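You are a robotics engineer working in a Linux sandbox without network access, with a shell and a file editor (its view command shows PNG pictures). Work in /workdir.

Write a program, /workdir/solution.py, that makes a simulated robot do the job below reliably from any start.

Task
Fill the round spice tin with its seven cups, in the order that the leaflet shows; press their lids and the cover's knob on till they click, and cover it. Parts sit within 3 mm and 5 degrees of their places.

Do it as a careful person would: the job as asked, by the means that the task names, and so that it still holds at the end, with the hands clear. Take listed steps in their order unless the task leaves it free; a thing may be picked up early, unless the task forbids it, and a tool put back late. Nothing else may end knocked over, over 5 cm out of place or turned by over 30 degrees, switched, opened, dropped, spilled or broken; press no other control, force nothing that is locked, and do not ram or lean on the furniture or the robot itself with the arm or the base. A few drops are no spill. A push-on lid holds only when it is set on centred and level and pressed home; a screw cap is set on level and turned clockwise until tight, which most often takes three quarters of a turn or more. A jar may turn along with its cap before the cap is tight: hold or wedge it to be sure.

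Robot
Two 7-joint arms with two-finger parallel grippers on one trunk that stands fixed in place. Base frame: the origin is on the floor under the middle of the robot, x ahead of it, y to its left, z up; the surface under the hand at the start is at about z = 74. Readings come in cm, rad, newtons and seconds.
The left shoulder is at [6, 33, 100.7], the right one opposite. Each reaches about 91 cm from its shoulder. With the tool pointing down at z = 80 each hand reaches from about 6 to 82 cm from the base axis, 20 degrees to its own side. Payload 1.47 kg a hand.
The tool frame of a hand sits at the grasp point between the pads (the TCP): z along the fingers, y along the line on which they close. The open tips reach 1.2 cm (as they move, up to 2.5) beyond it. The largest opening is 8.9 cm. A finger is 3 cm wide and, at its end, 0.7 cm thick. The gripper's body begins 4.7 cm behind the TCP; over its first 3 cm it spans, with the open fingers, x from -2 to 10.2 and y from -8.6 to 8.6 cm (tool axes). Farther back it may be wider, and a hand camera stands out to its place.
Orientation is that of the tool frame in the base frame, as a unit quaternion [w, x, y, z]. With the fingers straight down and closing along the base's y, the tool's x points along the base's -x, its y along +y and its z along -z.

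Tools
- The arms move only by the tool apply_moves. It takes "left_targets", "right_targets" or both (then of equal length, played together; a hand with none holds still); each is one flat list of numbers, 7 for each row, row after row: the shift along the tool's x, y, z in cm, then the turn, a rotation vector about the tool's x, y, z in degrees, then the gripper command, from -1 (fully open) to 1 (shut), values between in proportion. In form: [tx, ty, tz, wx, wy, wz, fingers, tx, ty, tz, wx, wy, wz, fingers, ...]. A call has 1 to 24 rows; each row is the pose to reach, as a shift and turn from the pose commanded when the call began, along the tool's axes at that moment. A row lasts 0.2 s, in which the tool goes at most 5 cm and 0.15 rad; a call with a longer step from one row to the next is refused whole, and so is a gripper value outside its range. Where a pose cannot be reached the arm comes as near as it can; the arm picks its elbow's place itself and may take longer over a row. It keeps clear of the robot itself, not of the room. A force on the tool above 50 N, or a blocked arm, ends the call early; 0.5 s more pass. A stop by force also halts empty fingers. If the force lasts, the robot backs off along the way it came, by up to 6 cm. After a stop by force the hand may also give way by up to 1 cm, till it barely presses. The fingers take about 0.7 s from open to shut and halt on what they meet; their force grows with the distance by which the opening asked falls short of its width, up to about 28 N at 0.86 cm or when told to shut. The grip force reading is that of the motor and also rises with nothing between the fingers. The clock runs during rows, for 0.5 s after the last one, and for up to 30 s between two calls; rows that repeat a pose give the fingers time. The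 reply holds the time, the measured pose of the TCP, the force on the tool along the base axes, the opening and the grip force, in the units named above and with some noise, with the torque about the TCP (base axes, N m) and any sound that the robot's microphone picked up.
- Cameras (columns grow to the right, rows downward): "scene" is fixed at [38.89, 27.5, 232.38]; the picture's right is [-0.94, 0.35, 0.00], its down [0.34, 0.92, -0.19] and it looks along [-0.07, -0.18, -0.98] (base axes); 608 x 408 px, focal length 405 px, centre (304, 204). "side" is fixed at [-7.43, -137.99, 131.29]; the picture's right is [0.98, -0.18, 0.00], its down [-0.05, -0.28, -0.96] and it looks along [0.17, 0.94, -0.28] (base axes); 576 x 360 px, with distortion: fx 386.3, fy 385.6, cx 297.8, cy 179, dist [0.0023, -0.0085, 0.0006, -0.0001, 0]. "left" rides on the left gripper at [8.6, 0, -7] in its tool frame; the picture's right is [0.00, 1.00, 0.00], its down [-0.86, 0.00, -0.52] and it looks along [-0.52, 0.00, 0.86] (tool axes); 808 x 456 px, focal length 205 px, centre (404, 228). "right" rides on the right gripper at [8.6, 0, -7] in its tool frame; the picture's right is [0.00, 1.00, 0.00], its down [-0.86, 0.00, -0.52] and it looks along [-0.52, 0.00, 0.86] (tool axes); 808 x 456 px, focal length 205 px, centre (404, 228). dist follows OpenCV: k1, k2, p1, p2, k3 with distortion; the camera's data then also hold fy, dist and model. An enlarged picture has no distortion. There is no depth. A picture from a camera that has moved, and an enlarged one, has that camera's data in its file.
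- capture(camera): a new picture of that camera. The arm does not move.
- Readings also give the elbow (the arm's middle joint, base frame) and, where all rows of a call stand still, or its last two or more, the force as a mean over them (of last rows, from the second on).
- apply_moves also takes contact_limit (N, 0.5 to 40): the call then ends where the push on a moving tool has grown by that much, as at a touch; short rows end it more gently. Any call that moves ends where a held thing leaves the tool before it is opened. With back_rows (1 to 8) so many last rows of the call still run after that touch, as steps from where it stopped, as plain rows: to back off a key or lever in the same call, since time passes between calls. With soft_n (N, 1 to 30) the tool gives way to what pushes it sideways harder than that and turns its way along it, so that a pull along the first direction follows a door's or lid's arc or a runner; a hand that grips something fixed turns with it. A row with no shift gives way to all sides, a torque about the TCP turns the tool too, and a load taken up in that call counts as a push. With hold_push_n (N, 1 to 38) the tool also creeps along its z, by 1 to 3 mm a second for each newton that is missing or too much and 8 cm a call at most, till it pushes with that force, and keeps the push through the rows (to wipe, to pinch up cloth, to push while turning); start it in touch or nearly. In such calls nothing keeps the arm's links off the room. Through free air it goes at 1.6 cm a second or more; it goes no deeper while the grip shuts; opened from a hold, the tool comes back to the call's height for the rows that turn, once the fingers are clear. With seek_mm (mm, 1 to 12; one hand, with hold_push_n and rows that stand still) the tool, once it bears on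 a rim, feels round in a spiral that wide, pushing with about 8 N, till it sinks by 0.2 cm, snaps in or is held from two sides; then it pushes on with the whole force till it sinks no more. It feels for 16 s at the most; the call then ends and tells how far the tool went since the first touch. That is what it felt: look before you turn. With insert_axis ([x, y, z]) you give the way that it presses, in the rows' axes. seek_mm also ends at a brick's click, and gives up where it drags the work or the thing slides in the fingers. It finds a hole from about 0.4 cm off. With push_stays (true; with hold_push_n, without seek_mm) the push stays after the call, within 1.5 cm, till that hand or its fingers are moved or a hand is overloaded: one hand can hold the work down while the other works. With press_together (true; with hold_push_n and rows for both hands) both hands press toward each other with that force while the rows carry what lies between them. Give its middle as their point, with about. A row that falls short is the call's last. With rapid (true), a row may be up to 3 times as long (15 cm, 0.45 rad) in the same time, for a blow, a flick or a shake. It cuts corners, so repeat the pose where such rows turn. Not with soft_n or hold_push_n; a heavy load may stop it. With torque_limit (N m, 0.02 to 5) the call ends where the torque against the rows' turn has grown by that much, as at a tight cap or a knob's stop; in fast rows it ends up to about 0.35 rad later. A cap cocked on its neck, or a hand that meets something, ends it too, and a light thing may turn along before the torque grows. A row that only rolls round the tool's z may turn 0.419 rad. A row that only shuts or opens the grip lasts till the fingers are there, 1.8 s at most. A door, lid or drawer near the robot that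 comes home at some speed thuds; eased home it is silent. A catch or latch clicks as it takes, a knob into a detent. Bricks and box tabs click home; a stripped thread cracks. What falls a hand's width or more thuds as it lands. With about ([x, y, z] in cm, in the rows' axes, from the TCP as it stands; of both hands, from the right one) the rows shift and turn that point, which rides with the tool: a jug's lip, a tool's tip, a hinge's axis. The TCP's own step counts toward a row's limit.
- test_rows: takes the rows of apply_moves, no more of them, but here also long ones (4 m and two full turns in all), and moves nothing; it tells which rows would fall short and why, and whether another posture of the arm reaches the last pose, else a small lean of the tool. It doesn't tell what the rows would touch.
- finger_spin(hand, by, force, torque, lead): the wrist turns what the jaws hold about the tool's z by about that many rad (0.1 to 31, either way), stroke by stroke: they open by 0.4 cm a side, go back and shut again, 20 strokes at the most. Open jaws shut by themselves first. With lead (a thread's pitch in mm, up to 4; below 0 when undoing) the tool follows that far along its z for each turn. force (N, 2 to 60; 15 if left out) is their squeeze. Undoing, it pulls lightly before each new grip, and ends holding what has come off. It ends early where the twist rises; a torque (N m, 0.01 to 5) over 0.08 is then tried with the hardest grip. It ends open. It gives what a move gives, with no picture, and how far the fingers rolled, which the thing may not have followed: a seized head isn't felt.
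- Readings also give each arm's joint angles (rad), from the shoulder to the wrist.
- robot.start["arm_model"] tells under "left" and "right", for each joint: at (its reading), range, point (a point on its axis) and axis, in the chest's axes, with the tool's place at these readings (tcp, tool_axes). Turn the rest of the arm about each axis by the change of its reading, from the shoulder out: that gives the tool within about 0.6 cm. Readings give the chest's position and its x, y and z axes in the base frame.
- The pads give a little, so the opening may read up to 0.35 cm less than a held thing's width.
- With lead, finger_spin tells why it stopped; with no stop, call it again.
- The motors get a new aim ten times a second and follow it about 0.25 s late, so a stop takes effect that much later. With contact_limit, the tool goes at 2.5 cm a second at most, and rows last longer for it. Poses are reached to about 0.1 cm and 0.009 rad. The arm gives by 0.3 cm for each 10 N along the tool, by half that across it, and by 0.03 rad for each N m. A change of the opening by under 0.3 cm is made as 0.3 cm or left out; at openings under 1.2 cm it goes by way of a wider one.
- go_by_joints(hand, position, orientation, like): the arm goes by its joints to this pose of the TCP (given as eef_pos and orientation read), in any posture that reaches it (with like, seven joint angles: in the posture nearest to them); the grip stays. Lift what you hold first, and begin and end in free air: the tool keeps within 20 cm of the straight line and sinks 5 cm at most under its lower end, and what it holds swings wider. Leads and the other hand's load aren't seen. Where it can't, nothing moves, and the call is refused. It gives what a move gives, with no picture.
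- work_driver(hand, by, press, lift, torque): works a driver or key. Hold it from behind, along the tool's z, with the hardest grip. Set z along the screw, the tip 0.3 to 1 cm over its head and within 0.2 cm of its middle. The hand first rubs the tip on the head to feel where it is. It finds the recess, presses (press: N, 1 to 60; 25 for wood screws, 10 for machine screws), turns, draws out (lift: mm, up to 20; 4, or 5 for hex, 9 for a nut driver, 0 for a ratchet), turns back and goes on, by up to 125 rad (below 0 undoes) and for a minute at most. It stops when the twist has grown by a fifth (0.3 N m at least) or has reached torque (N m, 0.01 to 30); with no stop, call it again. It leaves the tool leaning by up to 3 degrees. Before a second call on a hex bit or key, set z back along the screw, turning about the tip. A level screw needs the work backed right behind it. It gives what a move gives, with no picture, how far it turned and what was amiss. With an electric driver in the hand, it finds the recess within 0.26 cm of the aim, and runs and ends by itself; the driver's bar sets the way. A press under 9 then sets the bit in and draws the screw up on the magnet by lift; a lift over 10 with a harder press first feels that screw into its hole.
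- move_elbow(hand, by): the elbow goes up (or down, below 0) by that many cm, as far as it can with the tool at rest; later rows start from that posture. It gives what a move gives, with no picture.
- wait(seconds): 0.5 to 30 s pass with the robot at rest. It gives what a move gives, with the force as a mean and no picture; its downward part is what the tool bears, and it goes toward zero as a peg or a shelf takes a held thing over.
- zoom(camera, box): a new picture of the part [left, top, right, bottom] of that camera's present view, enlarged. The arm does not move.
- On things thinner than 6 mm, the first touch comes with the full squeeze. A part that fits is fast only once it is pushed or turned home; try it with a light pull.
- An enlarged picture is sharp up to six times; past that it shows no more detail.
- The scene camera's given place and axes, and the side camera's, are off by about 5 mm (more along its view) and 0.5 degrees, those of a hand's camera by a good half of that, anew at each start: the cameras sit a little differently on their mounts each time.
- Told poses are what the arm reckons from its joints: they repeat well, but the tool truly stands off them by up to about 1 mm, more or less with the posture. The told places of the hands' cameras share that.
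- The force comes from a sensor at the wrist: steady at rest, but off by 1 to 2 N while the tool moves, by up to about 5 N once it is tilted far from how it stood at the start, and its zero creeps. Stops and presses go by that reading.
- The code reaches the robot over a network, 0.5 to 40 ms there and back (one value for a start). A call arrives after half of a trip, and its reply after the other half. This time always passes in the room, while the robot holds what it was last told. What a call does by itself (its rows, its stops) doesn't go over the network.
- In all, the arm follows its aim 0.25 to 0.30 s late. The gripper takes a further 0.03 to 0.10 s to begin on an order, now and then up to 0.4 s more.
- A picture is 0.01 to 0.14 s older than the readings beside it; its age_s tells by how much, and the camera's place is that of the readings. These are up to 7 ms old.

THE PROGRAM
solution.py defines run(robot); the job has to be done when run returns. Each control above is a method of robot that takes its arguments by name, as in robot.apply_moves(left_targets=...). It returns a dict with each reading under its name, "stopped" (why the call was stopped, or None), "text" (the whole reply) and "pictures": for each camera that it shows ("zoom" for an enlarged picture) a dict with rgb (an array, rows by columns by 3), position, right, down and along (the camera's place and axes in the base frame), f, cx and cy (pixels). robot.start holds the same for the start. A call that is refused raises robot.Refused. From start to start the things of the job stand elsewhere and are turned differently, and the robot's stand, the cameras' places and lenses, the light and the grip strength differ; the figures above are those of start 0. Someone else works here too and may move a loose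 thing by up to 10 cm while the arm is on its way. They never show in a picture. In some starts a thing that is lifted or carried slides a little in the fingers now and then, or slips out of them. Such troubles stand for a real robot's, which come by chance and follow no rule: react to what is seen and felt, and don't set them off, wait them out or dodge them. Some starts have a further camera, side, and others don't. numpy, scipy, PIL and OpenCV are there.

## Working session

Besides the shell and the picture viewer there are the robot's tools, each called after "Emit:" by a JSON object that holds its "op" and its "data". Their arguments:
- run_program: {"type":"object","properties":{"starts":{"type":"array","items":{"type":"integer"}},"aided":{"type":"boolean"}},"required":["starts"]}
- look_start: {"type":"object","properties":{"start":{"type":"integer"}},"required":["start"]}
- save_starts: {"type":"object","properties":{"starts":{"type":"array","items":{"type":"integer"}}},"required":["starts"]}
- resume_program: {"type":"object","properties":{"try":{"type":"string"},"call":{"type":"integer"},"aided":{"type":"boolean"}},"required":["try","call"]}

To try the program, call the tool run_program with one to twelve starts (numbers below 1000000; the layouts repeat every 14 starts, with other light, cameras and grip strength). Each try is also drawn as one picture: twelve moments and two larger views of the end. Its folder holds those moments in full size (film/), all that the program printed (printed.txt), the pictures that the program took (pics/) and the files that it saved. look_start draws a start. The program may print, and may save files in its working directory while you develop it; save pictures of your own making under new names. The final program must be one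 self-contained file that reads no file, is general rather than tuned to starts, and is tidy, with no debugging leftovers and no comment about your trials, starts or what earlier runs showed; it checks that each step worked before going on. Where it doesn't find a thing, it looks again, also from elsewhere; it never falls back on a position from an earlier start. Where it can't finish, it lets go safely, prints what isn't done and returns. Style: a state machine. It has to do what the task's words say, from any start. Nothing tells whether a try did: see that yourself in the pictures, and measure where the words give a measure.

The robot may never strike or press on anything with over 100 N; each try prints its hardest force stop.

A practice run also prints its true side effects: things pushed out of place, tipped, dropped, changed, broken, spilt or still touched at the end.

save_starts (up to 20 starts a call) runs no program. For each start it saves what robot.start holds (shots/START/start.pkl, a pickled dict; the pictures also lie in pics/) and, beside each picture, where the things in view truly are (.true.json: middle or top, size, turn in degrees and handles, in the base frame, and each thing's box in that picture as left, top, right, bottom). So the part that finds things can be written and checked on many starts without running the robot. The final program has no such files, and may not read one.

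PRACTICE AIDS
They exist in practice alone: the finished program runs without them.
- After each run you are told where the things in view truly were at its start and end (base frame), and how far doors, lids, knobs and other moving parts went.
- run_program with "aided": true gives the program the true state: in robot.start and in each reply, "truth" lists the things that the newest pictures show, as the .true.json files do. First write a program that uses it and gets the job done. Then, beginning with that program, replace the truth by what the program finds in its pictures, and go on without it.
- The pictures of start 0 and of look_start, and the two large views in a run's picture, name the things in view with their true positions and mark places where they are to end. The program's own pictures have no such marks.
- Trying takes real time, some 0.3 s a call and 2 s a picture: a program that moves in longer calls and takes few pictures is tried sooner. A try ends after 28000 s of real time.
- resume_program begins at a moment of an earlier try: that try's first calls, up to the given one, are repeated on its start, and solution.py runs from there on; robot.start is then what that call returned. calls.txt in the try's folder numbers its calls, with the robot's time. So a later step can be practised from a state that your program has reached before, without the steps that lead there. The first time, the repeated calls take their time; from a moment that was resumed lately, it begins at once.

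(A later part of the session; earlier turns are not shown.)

Emit:
{"op": "run_program", "data": {"starts": [0,2,4,6,7,12], "aided": true}}

```text
start 0: the program ran to its end; ended at 2780 s after 1834 calls; force stops 0; side effects: none; picture: runs/045_start0/film.png
truly, at the start (base frame, cm): turmeric cup middle [49.8, 9.3, 76.0], turned 69.0 degrees; chilli powder cup middle [79.5, -31.6, 76.0], turned 130.0 degrees; urad dal cup middle [47.4, -14.9, 76.0], turned -18.0 degrees; mustard seed cup middle [48.1, -7.6, 76.0], turned 92.0 degrees; masoor dal cup middle [61.7, -30.0, 76.0], turned 100.0 degrees; cardamom cup middle [34.7, -10.8, 76.0], turned -34.0 degrees; cumin cup middle [48.3, 0.2, 76.0], turned 101.0 degrees; big steel cover middle [71.0, 25.7, 75.2], turned 87.0 degrees; window cup lid middle [53.9, 17.6, 75.0], turned -72.0 degrees; window cup lid middle [41.6, 15.5, 75.0], turned 76.0 degrees; window cup lid middle [53.8, 30.5, 75.0], turned 179.0 degrees; window cup lid middle [91.5, -23.9, 75.0], turned -48.0 degrees; window cup lid middle [63.1, -22.3, 75.0], turned -81.0 degrees; window cup lid middle [71.2, -23.0, 75.0], turned -25.0 degrees; window cup lid middle [62.6, -11.9, 75.0], turned -179.0 degrees; black cover knob middle [76.0, -16.4, 75.4], turned -174.0 degrees
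truly, at the end (base frame, cm): turmeric cup middle [64.9, 2.4, 76.4], turned 70.0 degrees; chilli powder cup middle [65.0, -3.8, 76.4], turned -149.0 degrees; urad dal cup middle [70.4, -0.7, 76.4], turned -10.0 degrees; mustard seed cup middle [70.3, 5.3, 76.4], turned 158.0 degrees; masoor dal cup middle [65.0, 8.4, 76.4], turned -145.0 degrees; cardamom cup middle [59.7, 5.4, 76.4], turned -18.0 degrees; cumin cup middle [59.7, -0.7, 76.4], turned -84.0 degrees; big steel cover middle [65.1, 2.3, 80.8], turned 72.0 degrees; window cup lid middle [70.3, 5.3, 78.7], turned -78.0 degrees; window cup lid middle [59.7, -0.7, 78.7], turned 70.0 degrees; window cup lid middle [70.4, -0.7, 78.7], turned 156.0 degrees; window cup lid middle [65.0, 8.4, 78.7], turned -5.0 degrees; window cup lid middle [65.0, -3.8, 78.7], turned -66.0 degrees; window cup lid middle [59.7, 5.4, 78.7], turned -2.0 degrees; window cup lid middle [65.0, 2.4, 78.8], turned -50.0 degrees; black cover knob middle [65.1, 2.3, 82.3], turned -61.0 degrees
scenario {1: ('start', 25, 0), 4: ('end', 25, 0), 7: ('start', 80, 2), 9: ('end', 0, 2), 14: ('start', 30, 0), 15: ('end', 0, 0)}
DROP mustard ('start', 25, 0) call 82
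83 heard thud
[call 84] In carry: rig.
found mustard [52.5 -8.3 74. ] None true (52.6, -8.3, 76.0) 0
DROP cumin ('end', 25, 0) call 255
[call 257] In carry: rig.
found cumin [59.3 -0.8 74.4] (119, 28) true (59.4, -0.9, 77.4) 122
 plan 334 l [ 29. -25.] 55.0 [4.6 0.8 3. ]
found cumin [43.6 -7.1 74. ] None true (43.7, -7.2, 76.0) 0
DROP lid ('start', 80, 2) call 533
534 heard thud
[call 535] In carry: rig.
found lid [ 66.5 -13.7  74. ] None true (66.5, -13.7, 75.0) 0
DROP lid ('end', 0, 2) call 714
[call 716] In carry: rig.
found lid [66.8 -2.7 78.4] None true (66.9, -2.7, 79.4) 0
 plan 794 r [20.  0.] 0.0 [1.3 1.4 1. ]
DROP knob ('start', 30, 0) call 1110
1111 heard thud
[call 1112] In carry: rig.
found knob [ 83.4 -11.8  74. ] (174, 149) true (83.5, -11.8, 75.3) 180
 plan 1188 r [30. 55.] -32.0 [2.9 2.  0.4]
found knob [ 38.9 -10.7  74. ] (80, -146) true (39.4, -10.4, 75.3) 78
 plan 1283 l [-146.  -12.] 55.0 [2.8 2.  0.7]
found knob [45.1 -8.9 74. ] None true (45.2, -8.9, 75.4) 0
DROP cover ('end', 0, 0) call 1439
[call 1441] In carry: rig.
found cover [64.9  4.  80.3] None true (64.9, 3.7, 81.5) 5
 plan 1514 l [-26.   0.] 0.0 [2.8 1.4 2. ]
 plan 1522 l [-27.   0.] 0.0 [2.8 1.4 2. ]
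[call 1530] In approach: something is in the way of the fingers at the cover.
found cover [64.9  3.8 80.3] None true (64.9, 3.5, 81.5) 5
 plan 1603 l [-26.   0.] 0.0 [2.8 1.4 2. ]
 plan 1611 l [-27.   0.] 0.0 [2.8 1.4 2. ]
[call 1724] In grasp: the left arm was stopped in row 5 (left hand): the held thing left the tool.
found cover [42.3 -7.4 74. ] None true (42.4, -7.5, 75.2) 0
The tin is filled and covered.
calls 1834 clock 2780.5

start 2: the program ran to its end; ended at 1546 s after 1060 calls; force stops 0; side effects: none; picture: runs/045_start2/film.png
truly, at the start (base frame, cm): turmeric cup middle [45.0, -11.0, 76.0], turned 144.0 degrees; chilli powder cup middle [91.5, -15.7, 76.0], turned 138.0 degrees; urad dal cup middle [51.5, -28.6, 76.0], turned -176.0 degrees; mustard seed cup middle [42.3, 15.1, 76.0], turned -86.0 degrees; masoor dal cup middle [56.0, -19.0, 76.0], turned -145.0 degrees; cardamom cup middle [54.3, -10.8, 76.0], turned 84.0 degrees; cumin cup middle [35.0, -26.2, 76.0], turned 4.0 degrees; big steel cover middle [66.3, 28.9, 75.2], turned 92.0 degrees; window cup lid middle [33.9, 15.9, 75.0], turned 35.0 degrees; window cup lid middle [36.0, 36.4, 75.0], turned -145.0 degrees; window cup lid middle [47.2, 36.8, 75.0], turned 143.0 degrees; window cup lid middle [66.4, -18.6, 75.0], turned 60.0 degrees; window cup lid middle [69.8, -30.3, 75.0], turned 42.0 degrees; window cup lid middle [75.7, -14.6, 75.0], turned 105.0 degrees; window cup lid middle [44.1, -20.8, 75.0], turned -72.0 degrees; black cover knob middle [89.3, -29.8, 75.4], turned -98.0 degrees
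truly, at the end (base frame, cm): turmeric cup middle [59.0, 4.0, 76.4], turned 170.0 degrees; chilli powder cup middle [91.5, -15.7, 76.0], turned 138.0 degrees; urad dal cup middle [51.5, -28.6, 76.0], turned -176.0 degrees; mustard seed cup middle [40.5, 13.7, 76.0], turned -82.0 degrees; masoor dal cup middle [56.0, -19.0, 76.0], turned -145.0 degrees; cardamom cup middle [54.3, -10.8, 76.0], turned 84.0 degrees; cumin cup middle [35.0, -26.2, 76.0], turned 4.0 degrees; big steel cover middle [66.3, 28.9, 75.2], turned 92.0 degrees; window cup lid middle [33.9, 15.9, 75.0], turned 35.0 degrees; window cup lid middle [36.0, 36.4, 75.0], turned -145.0 degrees; window cup lid middle [47.2, 36.8, 75.0], turned 143.0 degrees; window cup lid middle [66.4, -18.6, 75.0], turned 60.0 degrees; window cup lid middle [69.8, -30.3, 75.0], turned 42.0 degrees; window cup lid middle [75.7, -14.6, 75.0], turned 105.0 degrees; window cup lid middle [44.1, -20.8, 75.0], turned -72.0 degrees; black cover knob middle [89.3, -29.8, 75.4], turned -98.0 degrees
scenario {1: ('start', 80, 0), 6: ('seat', 3.3, 0.4), 7: ('end', 80, 2), 8: ('end', 0, 2), 14: ('end', 30, 0), 15: ('seat', 3.0, 0.3)}
[call 49] In approach: the turmeric is not to be seen where it was.
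[call 134] In carry: it found no way there; nothing moved.
[call 203] In carry: it found no way there; nothing moved.
[call 272] In carry: it found no way there; nothing moved.
[call 375] In carry: it found no way there; nothing moved.
[call 477] In carry: it found no way there; nothing moved.
[call 575] In grasp: the left arm was stopped in row 5 (left hand): the held thing left the tool.
found mustard [40.9 13.6 74. ] None true (41.0, 13.6, 76.0) 0
[call 669] In carry: it found no way there; nothing moved.
[call 771] In carry: it found no way there; nothing moved.
[call 874] In carry: it found no way there; nothing moved.
[call 976] In carry: it found no way there; nothing moved.
Not done: mustard, urad, chilli, cumin, cardamom, masoor, lid, lid, lid, lid, lid, lid, lid, knob, cover.
calls 1060 clock 1545.8

start 4: the program did not end by itself; ended at 169 s after 132 calls; force stops 0; side effects: none; picture: runs/045_start4/film.png
truly, at the start (base frame, cm): turmeric cup middle [52.2, -3.8, 76.0], turned 126.0 degrees; chilli powder cup middle [67.6, -12.6, 76.0], turned 103.0 degrees; urad dal cup middle [59.1, -19.6, 76.0], turned 95.0 degrees; mustard seed cup middle [46.4, 18.2, 76.0], turned -127.0 degrees; masoor dal cup middle [60.1, -11.4, 76.0], turned 107.0 degrees; cardamom cup middle [49.9, 4.0, 76.0], turned 158.0 degrees; cumin cup middle [80.3, 3.7, 76.0], turned -19.0 degrees; big steel cover middle [68.5, 36.6, 75.2], turned 91.0 degrees; window cup lid middle [51.1, 27.0, 75.0], turned 106.0 degrees; window cup lid middle [37.6, 30.4, 75.0], turned -2.0 degrees; window cup lid middle [40.6, 43.6, 75.0], turned 91.0 degrees; window cup lid middle [51.0, -20.5, 75.0], turned -11.0 degrees; window cup lid middle [76.3, -16.8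, 75.0], turned 97.0 degrees; window cup lid middle [77.8, -4.8, 75.0], turned 22.0 degrees; window cup lid middle [92.0, -23.7, 75.0], turned 132.0 degrees; black cover knob middle [45.3, -8.8, 75.4], turned -167.0 degrees
truly, at the end (base frame, cm): turmeric cup middle [55.7, 2.0, 76.0], turned 138.0 degrees; chilli powder cup middle [67.6, -12.6, 76.0], turned 103.0 degrees; urad dal cup middle [59.1, -19.6, 76.0], turned 95.0 degrees; mustard seed cup middle [46.4, 18.2, 76.0], turned -127.0 degrees; masoor dal cup middle [60.1, -11.4, 76.0], turned 107.0 degrees; cardamom cup middle [49.9, 4.0, 76.0], turned 158.0 degrees; cumin cup middle [80.3, 3.7, 76.0], turned -19.0 degrees; big steel cover middle [68.5, 36.6, 75.2], turned 91.0 degrees; window cup lid middle [51.1, 27.0, 75.0], turned 106.0 degrees; window cup lid middle [37.6, 30.4, 75.0], turned -2.0 degrees; window cup lid middle [40.6, 43.6, 75.0], turned 91.0 degrees; window cup lid middle [51.0, -20.5, 75.0], turned -11.0 degrees; window cup lid middle [76.3, -16.8, 75.0], turned 97.0 degrees; window cup lid middle [77.8, -4.8, 75.0], turned 22.0 degrees; window cup lid middle [92.0, -23.7, 75.0], turned 132.0 degrees; black cover knob middle [45.3, -8.8, 75.4], turned -167.0 degrees
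scenario {0: ('start', 0, 0), 5: ('way', 80, 0), 8: ('end', 80, 2), 11: ('end', 80, 2), 14: ('start', 80, 0), 15: ('end', 0, 0)}
DROP turmeric ('start', 0, 0) call 57
58 heard thud
[call 59] In carry: rig.

start 6: the program ran to its end; ended at 2329 s after 1512 calls; force stops 0; side effects: none; picture: runs/045_start6/film.png
truly, at the start (base frame, cm): turmeric cup middle [71.7, 18.3, 76.0], turned 96.0 degrees; chilli powder cup middle [64.2, 7.9, 76.0], turned -77.0 degrees; urad dal cup middle [59.7, 0.1, 76.0], turned 97.0 degrees; mustard seed cup middle [53.9, 16.1, 76.0], turned 108.0 degrees; masoor dal cup middle [42.4, 4.5, 76.0], turned -171.0 degrees; cardamom cup middle [63.1, 15.2, 76.0], turned 88.0 degrees; cumin cup middle [57.4, 6.8, 76.0], turned 107.0 degrees; big steel cover middle [65.7, 57.1, 75.2], turned 101.0 degrees; window cup lid middle [38.1, 60.0, 75.0], turned -152.0 degrees; window cup lid middle [44.6, 29.9, 75.0], turned 38.0 degrees; window cup lid middle [44.3, 44.0, 75.0], turned -8.0 degrees; window cup lid middle [73.9, 10.0, 75.0], turned 111.0 degrees; window cup lid middle [69.0, -1.6, 75.0], turned 81.0 degrees; window cup lid middle [80.5, 18.2, 75.0], turned 107.0 degrees; window cup lid middle [38.5, 15.3, 75.0], turned 158.0 degrees; black cover knob middle [87.5, 7.7, 75.4], turned -98.0 degrees
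truly, at the end (base frame, cm): turmeric cup middle [62.0, 31.5, 76.4], turned 107.0 degrees; chilli powder cup middle [63.1, 25.5, 76.4], turned 44.0 degrees; urad dal cup middle [67.8, 29.7, 76.4], turned 100.0 degrees; mustard seed cup middle [66.6, 35.6, 76.4], turned 167.0 degrees; masoor dal cup middle [60.9, 37.7, 76.4], turned 122.0 degrees; cardamom cup middle [56.0, 33.7, 76.4], turned 85.0 degrees; cumin cup middle [57.2, 27.5, 76.4], turned 164.0 degrees; big steel cover middle [62.0, 31.6, 80.8], turned 79.0 degrees; window cup lid middle [60.9, 37.7, 78.7], turned 172.0 degrees; window cup lid middle [62.0, 31.5, 78.7], turned 41.0 degrees; window cup lid middle [56.0, 33.7, 78.7], turned -23.0 degrees; window cup lid middle [57.2, 27.5, 78.7], turned 95.0 degrees; window cup lid middle [67.8, 29.7, 78.7], turned 128.0 degrees; window cup lid middle [63.1, 25.5, 78.7], turned -105.0 degrees; window cup lid middle [66.6, 35.6, 78.7], turned -170.0 degrees; black cover knob middle [62.0, 31.6, 82.3], turned 110.0 degrees
scenario {2: ('start', 25, 0), 6: ('way', 80, 0), 10: ('start', 25, 2), 11: ('way', 80, 2), 14: ('start', 80, 0), 15: ('end', 10, 0)}
[call 75] In approach: the mustard is not to be seen where it was.
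DROP urad ('start', 25, 0) call 156
[call 158] In carry: rig.
found urad [65.3  1.7 74. ] None true (65.4, 1.6, 76.0) 0
[call 350] In carry: it found no way there; nothing moved.
DROP masoor ('way', 80, 0) call 417
418 heard thud
[call 419] In carry: rig.
found masoor [49.3  8.1 74. ] None true (49.3, 8.1, 76.0) 0
DROP lid ('start', 25, 2) call 659
660 heard thud
[call 661] In carry: rig.
found lid [76.4 19.6 74. ] None true (76.5, 19.7, 75.0) 0
DROP lid ('way', 80, 2) call 794
795 heard thud
[call 796] In carry: rig.
found lid [69.4 17.4 74. ] None true (69.5, 17.4, 75.0) 0
DROP knob ('start', 80, 0) call 1011
1012 heard thud
[call 1013] In carry: rig.
found knob [79.6 13.5 74. ] (178, 113) true (79.7, 13.5, 75.3) 180
 plan 1088 l [-51.  48.] -32.0 [2.8 2.  0.3]
found knob [49.6  0.9 74. ] (74, 114) true (49.9, 0.4, 75.3) 76
 plan 1186 r [115. -25.] 48.0 [2.8 2.  0.7]
found knob [49.9 -0.1 74. ] None true (49.9, -0.2, 75.4) 0
DROP cover ('end', 10, 0) call 1340
[call 1342] In carry: rig.
found cover [60.4 29.8 80.3] None true (60.7, 30.0, 81.5) 6
 plan 1415 l [-3.  0.] 0.0 [2.8 1.4 2. ]
The tin is filled and covered.
calls 1512 clock 2329.2

start 7: the program ran to its end; ended at 4944 s after 3665 calls; force stops 0; side effects: none; picture: runs/045_start7/film.png
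truly, at the start (base frame, cm): turmeric cup middle [43.2, -1.2, 76.0], turned -31.0 degrees; chilli powder cup middle [67.7, -22.5, 76.0], turned 91.0 degrees; urad dal cup middle [32.9, -0.6, 76.0], turned 14.0 degrees; mustard seed cup middle [49.6, 25.4, 76.0], turned -140.0 degrees; masoor dal cup middle [58.2, -22.0, 76.0], turned 81.0 degrees; cardamom cup middle [31.4, -13.4, 76.0], turned 9.0 degrees; cumin cup middle [48.3, -13.4, 76.0], turned 159.0 degrees; big steel cover middle [68.2, 33.1, 75.2], turned 89.0 degrees; window cup lid middle [37.2, 20.4, 75.0], turned -51.0 degrees; window cup lid middle [57.8, 48.3, 75.0], turned -71.0 degrees; window cup lid middle [45.7, 43.1, 75.0], turned 75.0 degrees; window cup lid middle [60.6, -13.8, 75.0], turned -26.0 degrees; window cup lid middle [45.0, -21.4, 75.0], turned -168.0 degrees; window cup lid middle [74.7, -5.1, 75.0], turned 97.0 degrees; window cup lid middle [73.9, -15.8, 75.0], turned -178.0 degrees; black cover knob middle [87.4, -18.2, 75.4], turned 153.0 degrees
truly, at the end (base frame, cm): turmeric cup middle [37.2, -4.5, 76.4], turned 27.0 degrees; chilli powder cup middle [41.1, -9.7, 76.4], turned -165.0 degrees; urad dal cup middle [43.5, -3.8, 76.4], turned 65.0 degrees; mustard seed cup middle [39.9, 1.0, 76.4], turned -37.0 degrees; masoor dal cup middle [33.7, 0.4, 76.4], turned 166.0 degrees; cardamom cup middle [31.2, -5.3, 76.4], turned 22.0 degrees; cumin cup middle [34.7, -10.3, 76.4], turned -171.0 degrees; big steel cover middle [68.2, 33.1, 75.2], turned 89.0 degrees; window cup lid middle [31.2, -5.3, 78.7], turned -88.0 degrees; window cup lid middle [58.8, 51.3, 75.0], turned -69.0 degrees; window cup lid middle [33.7, 0.4, 78.7], turned 8.0 degrees; window cup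 lid middle [39.9, 1.0, 78.7], turned 72.0 degrees; window cup lid middle [41.1, -9.7, 78.7], turned -4.0 degrees; window cup lid middle [37.2, -4.5, 78.7], turned 121.0 degrees; window cup lid middle [34.7, -10.3, 78.7], turned -143.0 degrees; black cover knob middle [87.4, -18.2, 75.4], turned 153.0 degrees
scenario {5: ('start', 80, 0), 6: ('start', 50, 0), 7: ('end', 25, 2), 9: ('end', 80, 2), 14: ('start', 80, 0), 15: ('start', 0, 0)}
[call 76] In approach: the mustard has moved.
DROP cardamom ('start', 80, 0) call 266
267 heard thud
[call 268] In carry: rig.
found cardamom [38.2 -8.  74. ] None true (38.3, -8.1, 76.0) 0
DROP masoor ('start', 50, 0) call 387
388 heard thud
[call 389] In carry: rig.
found masoor [ 60.4 -19.5  74. ] None true (60.4, -19.6, 76.0) 0
DROP lid ('end', 25, 2) call 507
[call 509] In carry: rig.
found lid [56.7 13.3 78.5] None true (56.8, 13.1, 79.4) 0
 plan 584 l [-21.   0.] 0.0 [1.3 1.4 1. ]
DROP lid ('end', 80, 2) call 748
[call 750] In carry: rig.
found lid [67.2  8.  78.5] (147, -18) true (67.5, 7.8, 79.7) 149
 plan 828 r [-78. -32.] 48.0 [4.9 2.  1.2]
[call 843] In put_aside: something is in the way of the fingers at the lid.
found lid [41.8  9.8 77.8] None true (41.8, 9.8, 78.7) 0
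 plan 927 l [-33.   0.] 0.0 [1.3 1.4 1. ]
[call 945] In put_aside: the left arm was stopped in row 1 (left hand): the held thing left the tool.
found lid [70.2 13.  74. ] (153, -99) true (70.2, 12.6, 75.1) 152
 plan 1019 l [-100.  -32.] 55.0 [5.1 2.  1. ]
found lid [61.8  0.7 74. ] None true (61.8, 0.6, 75.0) 0
[call 1142] In set_down: the lid does not go into its place.
[call 1247] In set_down: the lid does not go into its place.
[call 1397] In set_down: the lid does not go into its place.
[call 1704] In set_down: the lid does not go into its place.
[call 1886] In set_down: the lid does not go into its place.
[call 2068] In set_down: the lid does not go into its place.
[call 2284] In set_down: the lid does not go into its place.
[call 2500] In set_down: the lid does not go into its place.
[call 2716] In set_down: the lid does not go into its place.
[call 2932] In set_down: the lid does not go into its place.
[call 3148] In set_down: the lid does not go into its place.
[call 3364] In set_down: the lid does not go into its place.
[call 3580] In set_down: the lid does not go into its place.
Not done: lid, knob, cover.
calls 3665 clock 4944.3

start 12: the program ran to its end; ended at 2912 s after 1742 calls; force stops 0; side effects: none; picture: runs/045_start12/film.png
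truly, at the start (base frame, cm): turmeric cup middle [47.8, -14.3, 76.0], turned 96.0 degrees; chilli powder cup middle [73.3, -5.0, 76.0], turned 95.0 degrees; urad dal cup middle [50.3, -22.8, 76.0], turned 100.0 degrees; mustard seed cup middle [46.4, -2.6, 76.0], turned 116.0 degrees; masoor dal cup middle [61.8, -21.1, 76.0], turned -92.0 degrees; cardamom cup middle [79.2, -19.8, 76.0], turned -131.0 degrees; cumin cup middle [60.1, -5.5, 76.0], turned -34.0 degrees; big steel cover middle [69.8, 34.3, 75.2], turned 95.0 degrees; window cup lid middle [44.4, 32.3, 75.0], turned 111.0 degrees; window cup lid middle [41.5, 41.0, 75.0], turned 160.0 degrees; window cup lid middle [51.2, 42.6, 75.0], turned 143.0 degrees; window cup lid middle [66.2, -13.0, 75.0], turned 99.0 degrees; window cup lid middle [71.6, -23.6, 75.0], turned 100.0 degrees; window cup lid middle [80.6, -6.7, 75.0], turned -172.0 degrees; window cup lid middle [91.2, -19.0, 75.0], turned -74.0 degrees; black cover knob middle [44.5, -24.8, 75.4], turned 63.0 degrees
truly, at the end (base frame, cm): turmeric cup middle [64.3, 10.7, 76.4], turned 117.0 degrees; chilli powder cup middle [65.1, 4.6, 76.4], turned 164.0 degrees; urad dal cup middle [69.9, 8.3, 76.4], turned 100.0 degrees; mustard seed cup middle [69.2, 14.4, 76.4], turned -70.0 degrees; masoor dal cup middle [63.4, 16.9, 76.4], turned -51.0 degrees; cardamom cup middle [58.5, 13.1, 76.4], turned -169.0 degrees; cumin cup middle [59.3, 7.1, 76.4], turned -27.0 degrees; big steel cover middle [69.8, 34.3, 75.2], turned 95.0 degrees; window cup lid middle [45.9, -7.3, 75.0], turned 67.0 degrees; window cup lid middle [41.5, 41.0, 75.0], turned 160.0 degrees; window cup lid middle [65.3, -24.7, 75.0], turned 93.0 degrees; window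 cup lid middle [66.7, -13.5, 75.0], turned 98.0 degrees; window cup lid middle [71.6, -23.6, 75.0], turned 100.0 degrees; window cup lid middle [59.8, 3.7, 78.6], turned 169.0 degrees; window cup lid middle [91.2, -19.0, 75.0], turned -74.0 degrees; black cover knob middle [44.5, -24.8, 75.4], turned 63.0 degrees
[68.7 14.2 74.3] (46, 110) true (68.8, 14.2, 77.3) 46
 plan 212 r [35. 25.] 40.0 [6.1 2.  2.7]
found mustard [38.3 10.  74. ] None true (38.4, 9.9, 76.0) 0
DROP urad ('start', 0, 0) call 347
348 heard thud
[call 349] In carry: rig.
found urad [ 55.4 -19.3  74. ] None true (55.4, -19.3, 76.0) 0
440 heard thud
[call 440] In carry: the left arm was stopped (left hand): the held thing left the tool.
found urad [63.6 -9.5 74. ] None true (63.6, -9.5, 76.0) 0
[call 636] In grasp: the right arm was stopped in row 5 (right hand): the held thing left the tool.
found masoor [ 63.9 -23.8  74. ] None true (63.9, -23.8, 76.0) 0
DROP lid ('end', 0, 2) call 786
[call 788] In carry: rig.
found lid [60.3  4.  78.1] (166, 151) true (60.0, 4.4, 78.5) 39
 plan 865 r [151. -32.] 48.0 [5.1 2.  1. ]
[call 879] In carry: the fingers do not hold the lid.
found lid [51.2 42.3 74. ] (164, 87) true (51.2, 42.6, 75.0) 0
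 plan 957 l [ 12. -32.] 48.0 [5.1 0.8 1. ]
found lid [31.3 -7.4 74.6] (175, -71) true (31.2, -7.4, 75.0) 180
found lid [31.1 -7.4 74. ] (177, -40) true (31.2, -7.4, 75.0) 180
 plan 1056 r [-57. -25.] 55.0 [5.1 2.  1. ]
found lid [44.6 13.7 74. ] (176, -57) true (44.6, 13.7, 75.0) 180
found lid [44.7 13.6 74.6] (175, -150) true (44.6, 13.7, 75.0) 180
 plan 1154 l [-136.  -32.] 48.0 [5.1 2.  1. ]
found lid [38.8 -7.4 74. ] (177, -58) true (38.8, -7.5, 75.0) 180
found lid [39.  -7.4 74.6] (170, -166) true (38.8, -7.5, 75.0) 180
 plan 1254 l [-166.  -32.] 55.0 [5.1 2.  1. ]
found lid [ 47.3 -14.4  74. ] (179, -123) true (47.3, -14.5, 75.0) 180
found lid [ 47.3 -14.4  74.5] (178, 133) true (47.3, -14.5, 75.0) 180
 plan 1349 r [ 89. -32.] 48.0 [5.1 2.  1. ]
found lid [38.6 -8.5 74. ] (176, -53) true (38.6, -8.5, 75.0) 180
found lid [38.8 -8.5 74.6] (167, -165) true (38.6, -8.5, 75.0) 180
 plan 1446 l [-166.  -32.] 55.0 [5.1 2.  1. ]
found lid [ 47.6 -14.3  74. ] (178, -11) true (47.6, -14.3, 75.0) 180
found lid [ 47.7 -14.1  74. ] (166, -111) true (47.6, -14.3, 75.0) 180
 plan 1542 r [-111.  -25.] 55.0 [5.1 2.  1. ]
found lid [ 65.3 -24.6  74. ] (175, -102) true (65.3, -24.7, 75.0) 180
found lid [44.5 32.  74.6] (160, 110) true (44.4, 32.3, 75.0) 0
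 plan 1641 l [110. -25.] 55.0 [5.1 2.  1. ]
found lid [ 65.2 -24.6  74.6] (166, -57) true (65.3, -24.7, 75.0) 180
found lid [ 65.4 -24.6  74. ] (176, -125) true (65.3, -24.7, 75.0) 180
found lid [45.9 -7.3 74. ] (174, -9) true (45.9, -7.3, 75.0) 180
Not done: lid, lid, lid, lid, lid, lid, lid, knob, cover.
calls 1742 clock 2912.2
```

```bash
cd /workdir && ls && wc -l src/*.py && free -m && nproc && cat tmp/o3.txt | tail -40 && tail -30 runs/045_start4/printed.txt
```

```text
__pycache__
data
exp.py
final_v1.py
kinlib.py
lib0.py
lib1.py
pics
runs
shots
solution.py
src
src_final1
src_v16
src_v19
src_v23
src_v24
src_v25
start0
tmp
vis0.py
  140 src/p1_head.py
   98 src/p2_chain.py
  100 src/p3_arm.py
  209 src/p4_view.py
  254 src/p5_scene.py
  129 src/p5z_finder.py
  209 src/p6_plan.py
  347 src/p7_job.py
 1486 total
               total        used        free      shared  buff/cache   available
Mem:            3984         257        3784          13         134        3727
Swap:              0           0           0
2
    carda z77.3 t 57: 0.25 err 0.0 -0.1 t59 F 34s yaw 33
    cumin z80.7 t 90: 0.23 err 0.0 -0.0 t87 F 39s yaw 53
    lid   z75.1 t153: 0.55 err 0.1 +0.2 t149 F 27s
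042_start10
    turme z76.4 t  0: 0.32 err 0.3 +0.3 t8 F 72s yaw -126
    chill z77.4 t125: 0.16 err 0.0 +0.0 t122 F 36s yaw 122
    urad  z78.4 t 91: 0.27 err 0.2 -0.0 t88 F 34s yaw -2
    lid   z76.3 t  0: 0.52 err 0.1 -0.0 t1 F 19s
    knob  z75.4 t 93: 0.13 err 32.3 -0.2 t63 F 13s BAD
043_start1
    chill z76.4 t  0: 0.37 err 0.1 -0.0 t4 F 32s yaw -50
    lid   z78.7 t  0: 0.17 err 0.1 +0.2 t5 F 17s
    lid   z78.7 t  0: 0.26 err 0.1 +0.2 t3 F 18s
    lid   z78.7 t  0: 0.17 err 0.1 +0.2 t2 F 17s
    lid   z75.0 t180: 0.56 err 0.0 +0.1 t178 F 16s
    lid   z78.6 t100: 0.17 err 0.1 +0.0 t101 F 19s
    lid   z79.6 t  0: 0.29 err 0.1 -0.0 t0 F 19s
    knob  z79.1 t 54: 0.12 err 0.1 -0.0 t54 F 12s
043_start5
    turme z76.4 t  0: 0.11 err 34.3 +0.5 t140 F 28s BAD yaw 91
    lid   z78.3 t116: 0.18 err 23.6 -2.5 t162 F 18s BAD
    lid   z75.0 t180: 0.58 err 0.1 +0.1 t178 F 17s
    lid   z79.4 t  0: 0.33 err 0.2 +0.0 t1 F 24s
    knob  z78.4 t  9: 0.14 err 0.2 +0.2 t9 F 10s
043_start9
    chill z76.4 t  0: 0.24 err 0.3 +0.2 t10 F 26s yaw 131
    lid   z78.9 t 20: 0.34 err 0.1 +0.1 t25 F 14s
    lid   z78.9 t141: 0.23 err 0.1 -0.1 t141 F 15s
    lid   z75.0 t180: 0.61 err 0.1 +0.2 t177 F 15s
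    lid   z78.7 t  0: 0.32 err 0.1 +0.2 t2 F 14s
    knob  z78.6 t118: 0.12 err 24.5 -3.3 t42 F 12s BAD
043_start11
    turme z76.4 t  0: 0.35 err 0.1 +0.1 t8 F 62s yaw -59
    lid   z79.4 t  0: 0.36 err 0.1 -0.0 t2 F 18s
    lid   z80.5 t 29: 0.35 err 0.0 +0.0 t29 F 19s
    lid   z75.1 t152: 0.45 err 0.1 +0.0 t153 F 30s
    knob  z78.7 t 56: 0.12 err 37.4 -2.9 t147 F 11s BAD
029_start203
    turme z76.3 t 90: 0.47 err 0.2 -0.1 t91 F 72s yaw 159
    chill z76.3 t 90: 0.34 err 0.1 -0.2 t87 F 47s yaw 97
scenario {0: ('start', 0, 0), 5: ('way', 80, 0), 8: ('end', 80, 2), 11: ('end', 80, 2), 14: ('start', 80, 0), 15: ('end', 0, 0)}
DROP turmeric ('start', 0, 0) call 57
58 heard thud
[call 59] In carry: rig.
```

```bash
cd /workdir && cat src/p1_head.py src/p2_chain.py src/p3_arm.py
```

```text
"""Fill the spice tin as its leaflet shows, press the lids and the knob home, and cover the tin.

Lengths are in cm, forces in N, and angles in degrees unless they are joint angles.
"""
from collections import namedtuple
from dataclasses import dataclass
from itertools import product

import cv2
import numpy as np
from scipy.ndimage import gaussian_filter1d
from scipy.optimize import least_squares
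from scipy.spatial.transform import Rotation

TABLE = 74.0
WORK_AREA = np.array([[22.0, -60.0], [102.0, 78.0]])
MOUNT_SPREAD = np.array([0.3, 0.3, 0.3, 0.006, 0.006, 0.006, 0.01])    # a camera's shift, turn and change of scale
UP = np.array([0.0, 0.0, 1.0])
FULLY_OPEN = 8.88

# The tint of each spice: brightness, red over green and blue over green, as logarithms against the table's.
SPICES = {
    "turmeric": (0.1, 0.43, -1.44),
    "mustard": (-0.6, 0.19, 0.08),
    "urad": (0.7, 0.14, -0.07),
    "chilli": (-0.25, 1.27, -0.12),
    "cumin": (-0.1, 0.38, -0.37),
    "cardamom": (0.05, -0.12, -0.56),
    "masoor": (0.15, 0.77, -0.54),
}
TINTS = {"table": (-0.1, 0.0, 0.0), "white": (0.8, 0.11, 0.02), "black": (-0.4, 0.1, 0.06), **SPICES}

# The circle by which each kind of thing is found: its radius, its height over the thing's foot,
# and whether the picture grows brighter (1), darker (-1) or either (0) on crossing it outward.
Ring = namedtuple("Ring", "radius height contrast")
RINGS = {
    "cup": Ring(2.27, 3.92, 0),
    "lid": Ring(1.9, 0.95, 1),
    "knob": Ring(1.4, 2.6, 0),
    "cover": Ring(9.92, 1.13, -1),
    "tin": Ring(9.65, 6.55, -1),
}
# The circles that make up each kind's outline from close by.
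OUTLINES = {
    "cup": [Ring(2.2, 4.0, 0)],
    "lid": [Ring(2.01, 1.02, 1), Ring(2.51, 1.02, -1)],
    "knob": [Ring(1.4, 2.35, 1), Ring(1.12, 2.7, 0), Ring(1.4, 1.3, 1), Ring(1.03, 0, 1)],
    "cover": [RINGS["cover"]],
    "tin": [RINGS["tin"]],
}
WELL = Ring(2.5, 2.1, 0)
WELL_PITCH = 6.18

# The leaflet: turmeric goes in the middle, then the others go round it clockwise from the back left.
# Each has the bearing of its well from the middle of the tin.
LEAFLET = {"turmeric": None, "mustard": 30, "urad": -30, "chilli": -90, "cumin": -150, "cardamom": 150, "masoor": 90}

# Each kind as upright cylinders (radius, top).
BODIES = {
    "cup": [(2.3, 4.0)],
    "lid": [(2.55, 0.95), (0.65, 2.0)],
    "knob": [(1.4, 2.7)],
    "cover": [(10.1, 1.35), (0.4, 2.3)],
    "tin": [(9.65, 2.1)],
}
# The kinds that can fall, as cylinders (radius, from, to) along their axis. A fallen thing is taken by the first
# cylinder, whose middle counts as the thing's middle.
PROFILES = {
    "cup": [(2.3, -2.0, 2.0)],
    "lid": [(2.53, -0.5, 0.5), (2.0, 0.5, 0.5), (0.62, 0.4, 1.5)],
    "knob": [(1.4, -0.6, 0.45), (1.12, 0.8, 0.8), (1.03, -1.9, -0.7)],
    "cover": [(1.4, -0.6, 0.45), (1.12, 0.8, 0.8), (10.0, -3.2, -2.1)],
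}

# How each kind is held: its width there, the room added for the open fingers, the height that no corner of a
# finger may pass, and the lowest and highest that the finger tips may be at its axis. Heights are over its foot.
Hold = namedtuple("Hold", "width room floor low high")
HOLDS = {
    "cup": Hold(4.6, 1.1, 1.5, 2.5, 2.6),
    "lid": Hold(1.3, 1.4, 1.05, 1.05, 1.3),
    "knob": Hold(2.8, 1.4, 0.4, 0.9, 1.3),
    "cover": Hold(2.8, 1.4, 1.75, 2.0, 2.6),
    "top": Hold(0.0, 0.0, 0.0, 0.0, 0.1),
}

# How each kind goes on what takes it: the heights of its foot, over the other's, where it begins to enter
# and where it comes to rest, the play between them, and how much farther it goes as it clicks.
Fit = namedtuple("Fit", "entry rest play click")
FITS = {
    "cup": Fit(2.1, 0.4, 0.2, 0.0),
    "lid": Fit(4.0, 3.45, 0.1, 0.15),
    "knob": Fit(2.35, 1.4, 0.1, 0.1),
    "cover": Fit(6.55, 5.6, 0.15, 0.0),
}
CARRY_HEIGHT = TABLE + 9.5
LEAST_ROOM = 0.6
HARDEST_PRESS = 40.0

# The parts of a hand camera's picture that are used: clear of the fingers, all before the gripper's body,
# and round what the fingers hold.
FAR_BOX, WIDE_BOX, CLOSE_BOX = [167, 0, 641, 268], [107, 0, 701, 335], [244, 155, 564, 335]


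class Trouble(Exception):
    """A step did not go as it should."""


def unit(angle):
    """Level unit vectors (x, y) for directions in degrees."""
    angle = np.radians(angle)
    return np.stack([np.cos(angle), np.sin(angle)], -1)


def bearing(vector):
    return np.degrees(np.arctan2(vector[..., 1], vector[..., 0]))


def wrap(angle, period=360.0):
    return (angle + period / 2) % period - period / 2


def length(vector):
    return np.linalg.norm(vector, axis=-1)


def at_height(xy, z):
    xy = np.asarray(xy, float)[..., :2]
    return np.concatenate([xy, np.broadcast_to(z, xy.shape[:-1])[..., None]], -1)


def attitude(yaw, lean):
    """Tool axes: the camera stands out toward yaw, and the fingers lean that way from straight down."""
    yaw, lean = np.broadcast_arrays(np.radians(yaw), np.radians(lean))
    cy, sy, cl, sl = np.cos(yaw), np.sin(yaw), np.cos(lean), np.sin(lean)
    rows = [[cy * cl, sy, cy * sl], [sy * cl, -cy, sy * sl], [sl, 0 * sl, -cl]]
    return np.moveaxis(np.array(rows), (0, 1), (-2, -1))


def yaw_and_lean(rot):
    return bearing(rot[:2, 1]) + 90, bearing(np.array([-rot[2, 2], rot[2, 0]]))


# ---------------------------------------------------------------------------------------------
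# The arms

TUCK = 0.45    # how far an elbow is kept turned in, as the slope of its axis


class Chain:
    """The kinematics of one arm. Its postures keep the elbow turned in, away from what is beside the robot."""

    def __init__(self, start, side):
        model = start["arm_model"][side]
        origin, chest = np.array(start["chest position"]), np.array(start["chest axes"])
        self.side = 1 if side == "left" else -1
        self.rest = np.array(model["at"])
        self.limits = np.array(model["range"]) + [0.12, -0.12]
        self.points = origin + np.array(model["point"]) @ chest
        self.axes = np.array(model["axis"]) @ chest
        self.axes /= length(self.axes)[:, None]
        self.tcp = origin + np.array(model["tcp"]) @ chest
        self.tool = (np.array(model["tool_axes"]) @ chest).T
        self.shoulder = self.points[1]

    def heading(self, point):
        return bearing(np.asarray(point)[..., :2] - self.shoulder[:2])

    def reach(self, point):
        return length(np.asarray(point)[..., :2] - self.shoulder[:2])

    def forward(self, joints):
        """For rows of joint angles: the TCP, the tool's axes, and each joint's point and axis."""
        count = len(joints)
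        rot, shift = np.tile(np.eye(3), (count, 1, 1)), np.zeros((count, 3))
        points, axes = np.zeros((2, count, 7, 3))
        for i in range(7):
            points[:, i], axes[:, i] = rot @ self.points[i] + shift, rot @ self.axes[i]
            turn = Rotation.from_rotvec(axes[:, i] * (joints[:, [i]] - self.rest[i])).as_matrix()
            rot = turn @ rot
            shift = np.einsum("nij,nj->ni", turn, shift - points[:, i]) + points[:, i]
        return rot @ self.tcp + shift, rot @ self.tool, points, axes

    def solve(self, poses):
        """For rows of poses (x, y, z, yaw, lean): the joint angles, and whether they reach the pose with ease."""
        poses = np.atleast_2d(poses)
        pos, rot = poses[:, :3], attitude(poses[:, 3], poses[:, 4])
        heading = self.heading(pos)
        joints = np.tile([-1.5, -0.55, 1.6, 1.6, 0.5, 1.0, 0.0], (len(poses), 1))
        joints[:, 0] -= self.side * np.radians(heading)
        joints[:, 6] += self.side * np.radians(wrap(poses[:, 3] - heading))
        jac = np.zeros((len(poses), 14, 7))
        for _ in range(24):
            tcp, tool, points, axes = self.forward(joints)
            miss = np.c_[(pos - tcp) / 50, Rotation.from_matrix(rot @ tool.transpose(0, 2, 1)).as_rotvec()]
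            jac[:, :6] = np.concatenate([np.cross(axes, tcp[:, None] - points) / 50, axes], 2).transpose(0, 2, 1)
            swivel = 0.02 * (TUCK * self.side - axes[:, 3, 2])
            jac[:, 6, :3] = 0.02 * np.cross(axes[:, :3], axes[:, [3]])[..., 2]
            excess = np.clip(joints, *(self.limits + [0.15, -0.15]).T) - joints
            weight = 0.03 * (excess != 0) + [0, 0, 0, 0, 0.004, 0, 0]
            excess[:, 4] = -joints[:, 4]
            jac[:, 7:] = weight[:, None] * np.eye(7)
            gradient = np.einsum("nij,ni->nj", jac, np.c_[miss, swivel, weight * excess])
            step = np.linalg.solve(jac.transpose(0, 2, 1) @ jac + 1e-4 * np.eye(7), gradient[..., None])[..., 0]
            joints += step / np.maximum(1, length(step) / 0.4)[:, None]
            flipped = joints[:, 5] < 0
            joints[flipped, 4:] = joints[flipped, 4:] * [1, -1, 1] + [np.pi, 0, np.pi]
            joints[:, 4], joints[:, 6] = wrap(joints[:, 4], 2 * np.pi), wrap(joints[:, 6], 2 * np.pi)
        within = ((joints > self.limits[:, 0]) & (joints < self.limits[:, 1])).all(1)
        bent = (joints[:, 1] < -0.25) & (joints[:, 3] > 0.4) & (joints[:, 5] > 0.08)
        return joints, within & bent & (length(miss) < 0.004)

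    def sweep(self, poses):
        """Close-set poses through the given ones, swinging round the shoulder; the wrist rolls within its range."""
        poses = np.array(poses, float)
        heading = self.heading(poses)
        polar = np.c_[heading, self.reach(poses), poses[:, 2], wrap(poses[:, 3] - heading), poses[:, 4]]
        legs = [polar[:1]]
        for a, b in zip(polar, polar[1:]):
            count = int(length((b - a) / [2.5, 2.5, 2.5, 10, 5])) + 1
            legs.append(np.linspace(a, b, count + 1)[1:])
        heading, reach, z, roll, lean = np.vstack(legs).T
        return np.c_[self.shoulder[:2] + reach[:, None] * unit(heading), z, heading + roll, lean]

    def stages(self, poses, joints):
        """The poses to stop at so that moves by the joints keep the tool on the path and level."""
        course = np.c_[poses[:, :3], attitude(poses[:, 3], poses[:, 4])[:, 2]]
        stops = [0]
        while stops[-1] < len(poses) - 1:
            first = stops[-1]
            for last in range(len(poses) - 1, first, -1):
                tcp, tool, _, _ = self.forward(np.linspace(joints[first], joints[last], 9))
                fine = np.linspace(first, last, 60)
                path = np.column_stack([np.interp(fine, np.arange(len(poses)), values) for values in course.T])
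                stray, tilt = length(tcp[:, None] - path[:, :3]), length(tool[:, None, 2] - path[:, 3:])
                if np.maximum(stray / 1.5, tilt / 0.06).min(1).max() < 1:
                    break
            stops.append(last)
        return stops[1:]


class Arm(Chain):
    """One arm with its gripper and camera. A pose is (x, y, z, yaw, lean)."""

    def __init__(self, robot, side):
        super().__init__(robot.start, side)
        self.robot, self.name = robot, side
        self.mount_error, self.table_tint = np.zeros_like(MOUNT_SPREAD), None
        self.clicked, self.hindrance = False, None
        self.rest_pose, self.open_air = np.array([28, 33 * self.side, 106, 0, 0]), [48, 25 * self.side, 100]
        self.read(robot.start)
        self.opening = self.width
        self.aim, self.aim_rot = self.pos, self.rot
        self.yaw, self.lean = yaw_and_lean(self.rot)

    @property
    def pose(self):
        return np.r_[self.aim, self.yaw, self.lean]

    @property
    def resting(self):
        return length(self.pose - self.rest_pose) < 1

    @property
    def holding(self):
        return self.opening == 0 and self.width > 0.8

    def read(self, reply):
        w, x, y, z = reply[self.name + "_orientation"]
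        self.pos, self.rot = np.array(reply[self.name + "_eef_pos"]), Rotation.from_quat([x, y, z, w]).as_matrix()
        self.force = np.array(reply[self.name + "_ft_force"])
        self.width = reply[self.name + "_grip_width"]
        self.joints = np.array(reply[self.name + "_joint angles"])
        self.clicked |= any(sound in str(reply.get("heard")) for sound in ("snap", "click"))

    def settle(self, reply, strict=False):
        """Take in a reply, and return whether the move ran to its end. If not, the robot's aim is the pose that
        it got to. An arm that has met the room, or lost what it held, does not go on."""
        self.read(reply)
        if not reply["stopped"] and "out of reach" not in reply["text"]:
            return True
        self.aim, self.aim_rot = self.pos, self.rot
        self.hindrance = f"the {self.name} arm was " + (reply["stopped"] or "out of reach").split(";")[0]
        if strict or any(words in self.hindrance for words in ("on something outside", "left the tool")):
            self.yaw, self.lean = yaw_and_lean(self.rot)
            raise Trouble(self.hindrance)
        return False

    def go(self, pose):
        """Go to a pose by the joints."""
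        pos, (yaw, lean) = np.array(pose[:3], float), pose[3:]
        x, y, z, w = Rotation.from_matrix(attitude(yaw, lean)).as_quat()
        reply = self.robot.go_by_joints(hand=self.name, position=pos.tolist(), orientation=[w, x, y, z],
                                        like=self.solve(pose)[0][0].tolist())
        self.aim, self.aim_rot, self.yaw, self.lean = pos, attitude(yaw, lean), yaw, lean
        self.settle(reply, strict=True)

    def follow(self, poses):
        """Travel through free air along close-set poses."""
        joints, _ = self.solve(poses)
        joints[0] = self.joints
        for stop in self.stages(poses, joints):
            self.go(poses[stop])

    def move(self, pos=None, opening=None, step=2.0, rest=0, **options):
        """Move in a straight line with the attitude kept. Returns whether the move ran to its end."""
        pos = self.aim if pos is None else np.array(pos, float)
        self.opening = self.opening if opening is None else opening
        fingers = np.clip(1 - 2 * self.opening / FULLY_OPEN, -1, 1)
        for goal in np.linspace(self.aim, pos, int(length(pos - self.aim) / step / 23) + 2)[1:]:
            rot = attitude(self.yaw, self.lean)
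            turn = Rotation.from_matrix(self.aim_rot.T @ rot).as_rotvec(degrees=True)
            count = int(min(24 - rest, max(length(goal - self.aim) / step, length(turn) / 6) + 1))
            shares = np.minimum(1, np.arange(1, count + rest + 1) / count)
            rows = np.c_[np.outer(shares, np.r_[(goal - self.aim) @ self.aim_rot, turn]), np.full(len(shares), fingers)]
            reply = self.robot.apply_moves(**{self.name + "_targets": rows.ravel().tolist()}, **options)
            self.aim, self.aim_rot = goal, rot
            if not self.settle(reply):
                return False
        return True

    def nudge(self, pos):
        """Make a small, careful move, reckoned from where the tool is measured to be."""
        self.aim = self.pos
        self.move(pos, step=0.2, contact_limit=4)

    def lower(self, z, step):
        """Go straight down to a height, or until the tool touches something twice at one height.
        On the way down the elbow may swing outward by itself, so it is turned back in first."""
        elbow_axis = self.forward(self.joints[None])[3][0, 3]
        if 0.05 < self.side * elbow_axis[2] < TUCK - 0.06:
            self.settle(self.robot.move_elbow(hand=self.name, by=-3))
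        while True:
            before = self.pos[2]
            if self.move(at_height(self.aim, z), step=step, contact_limit=3) or self.pos[2] > before - 0.1:
                return

    def look(self, box):
        return View(self.robot.zoom(camera=self.name, box=box)["pictures"]["zoom"], self)
```

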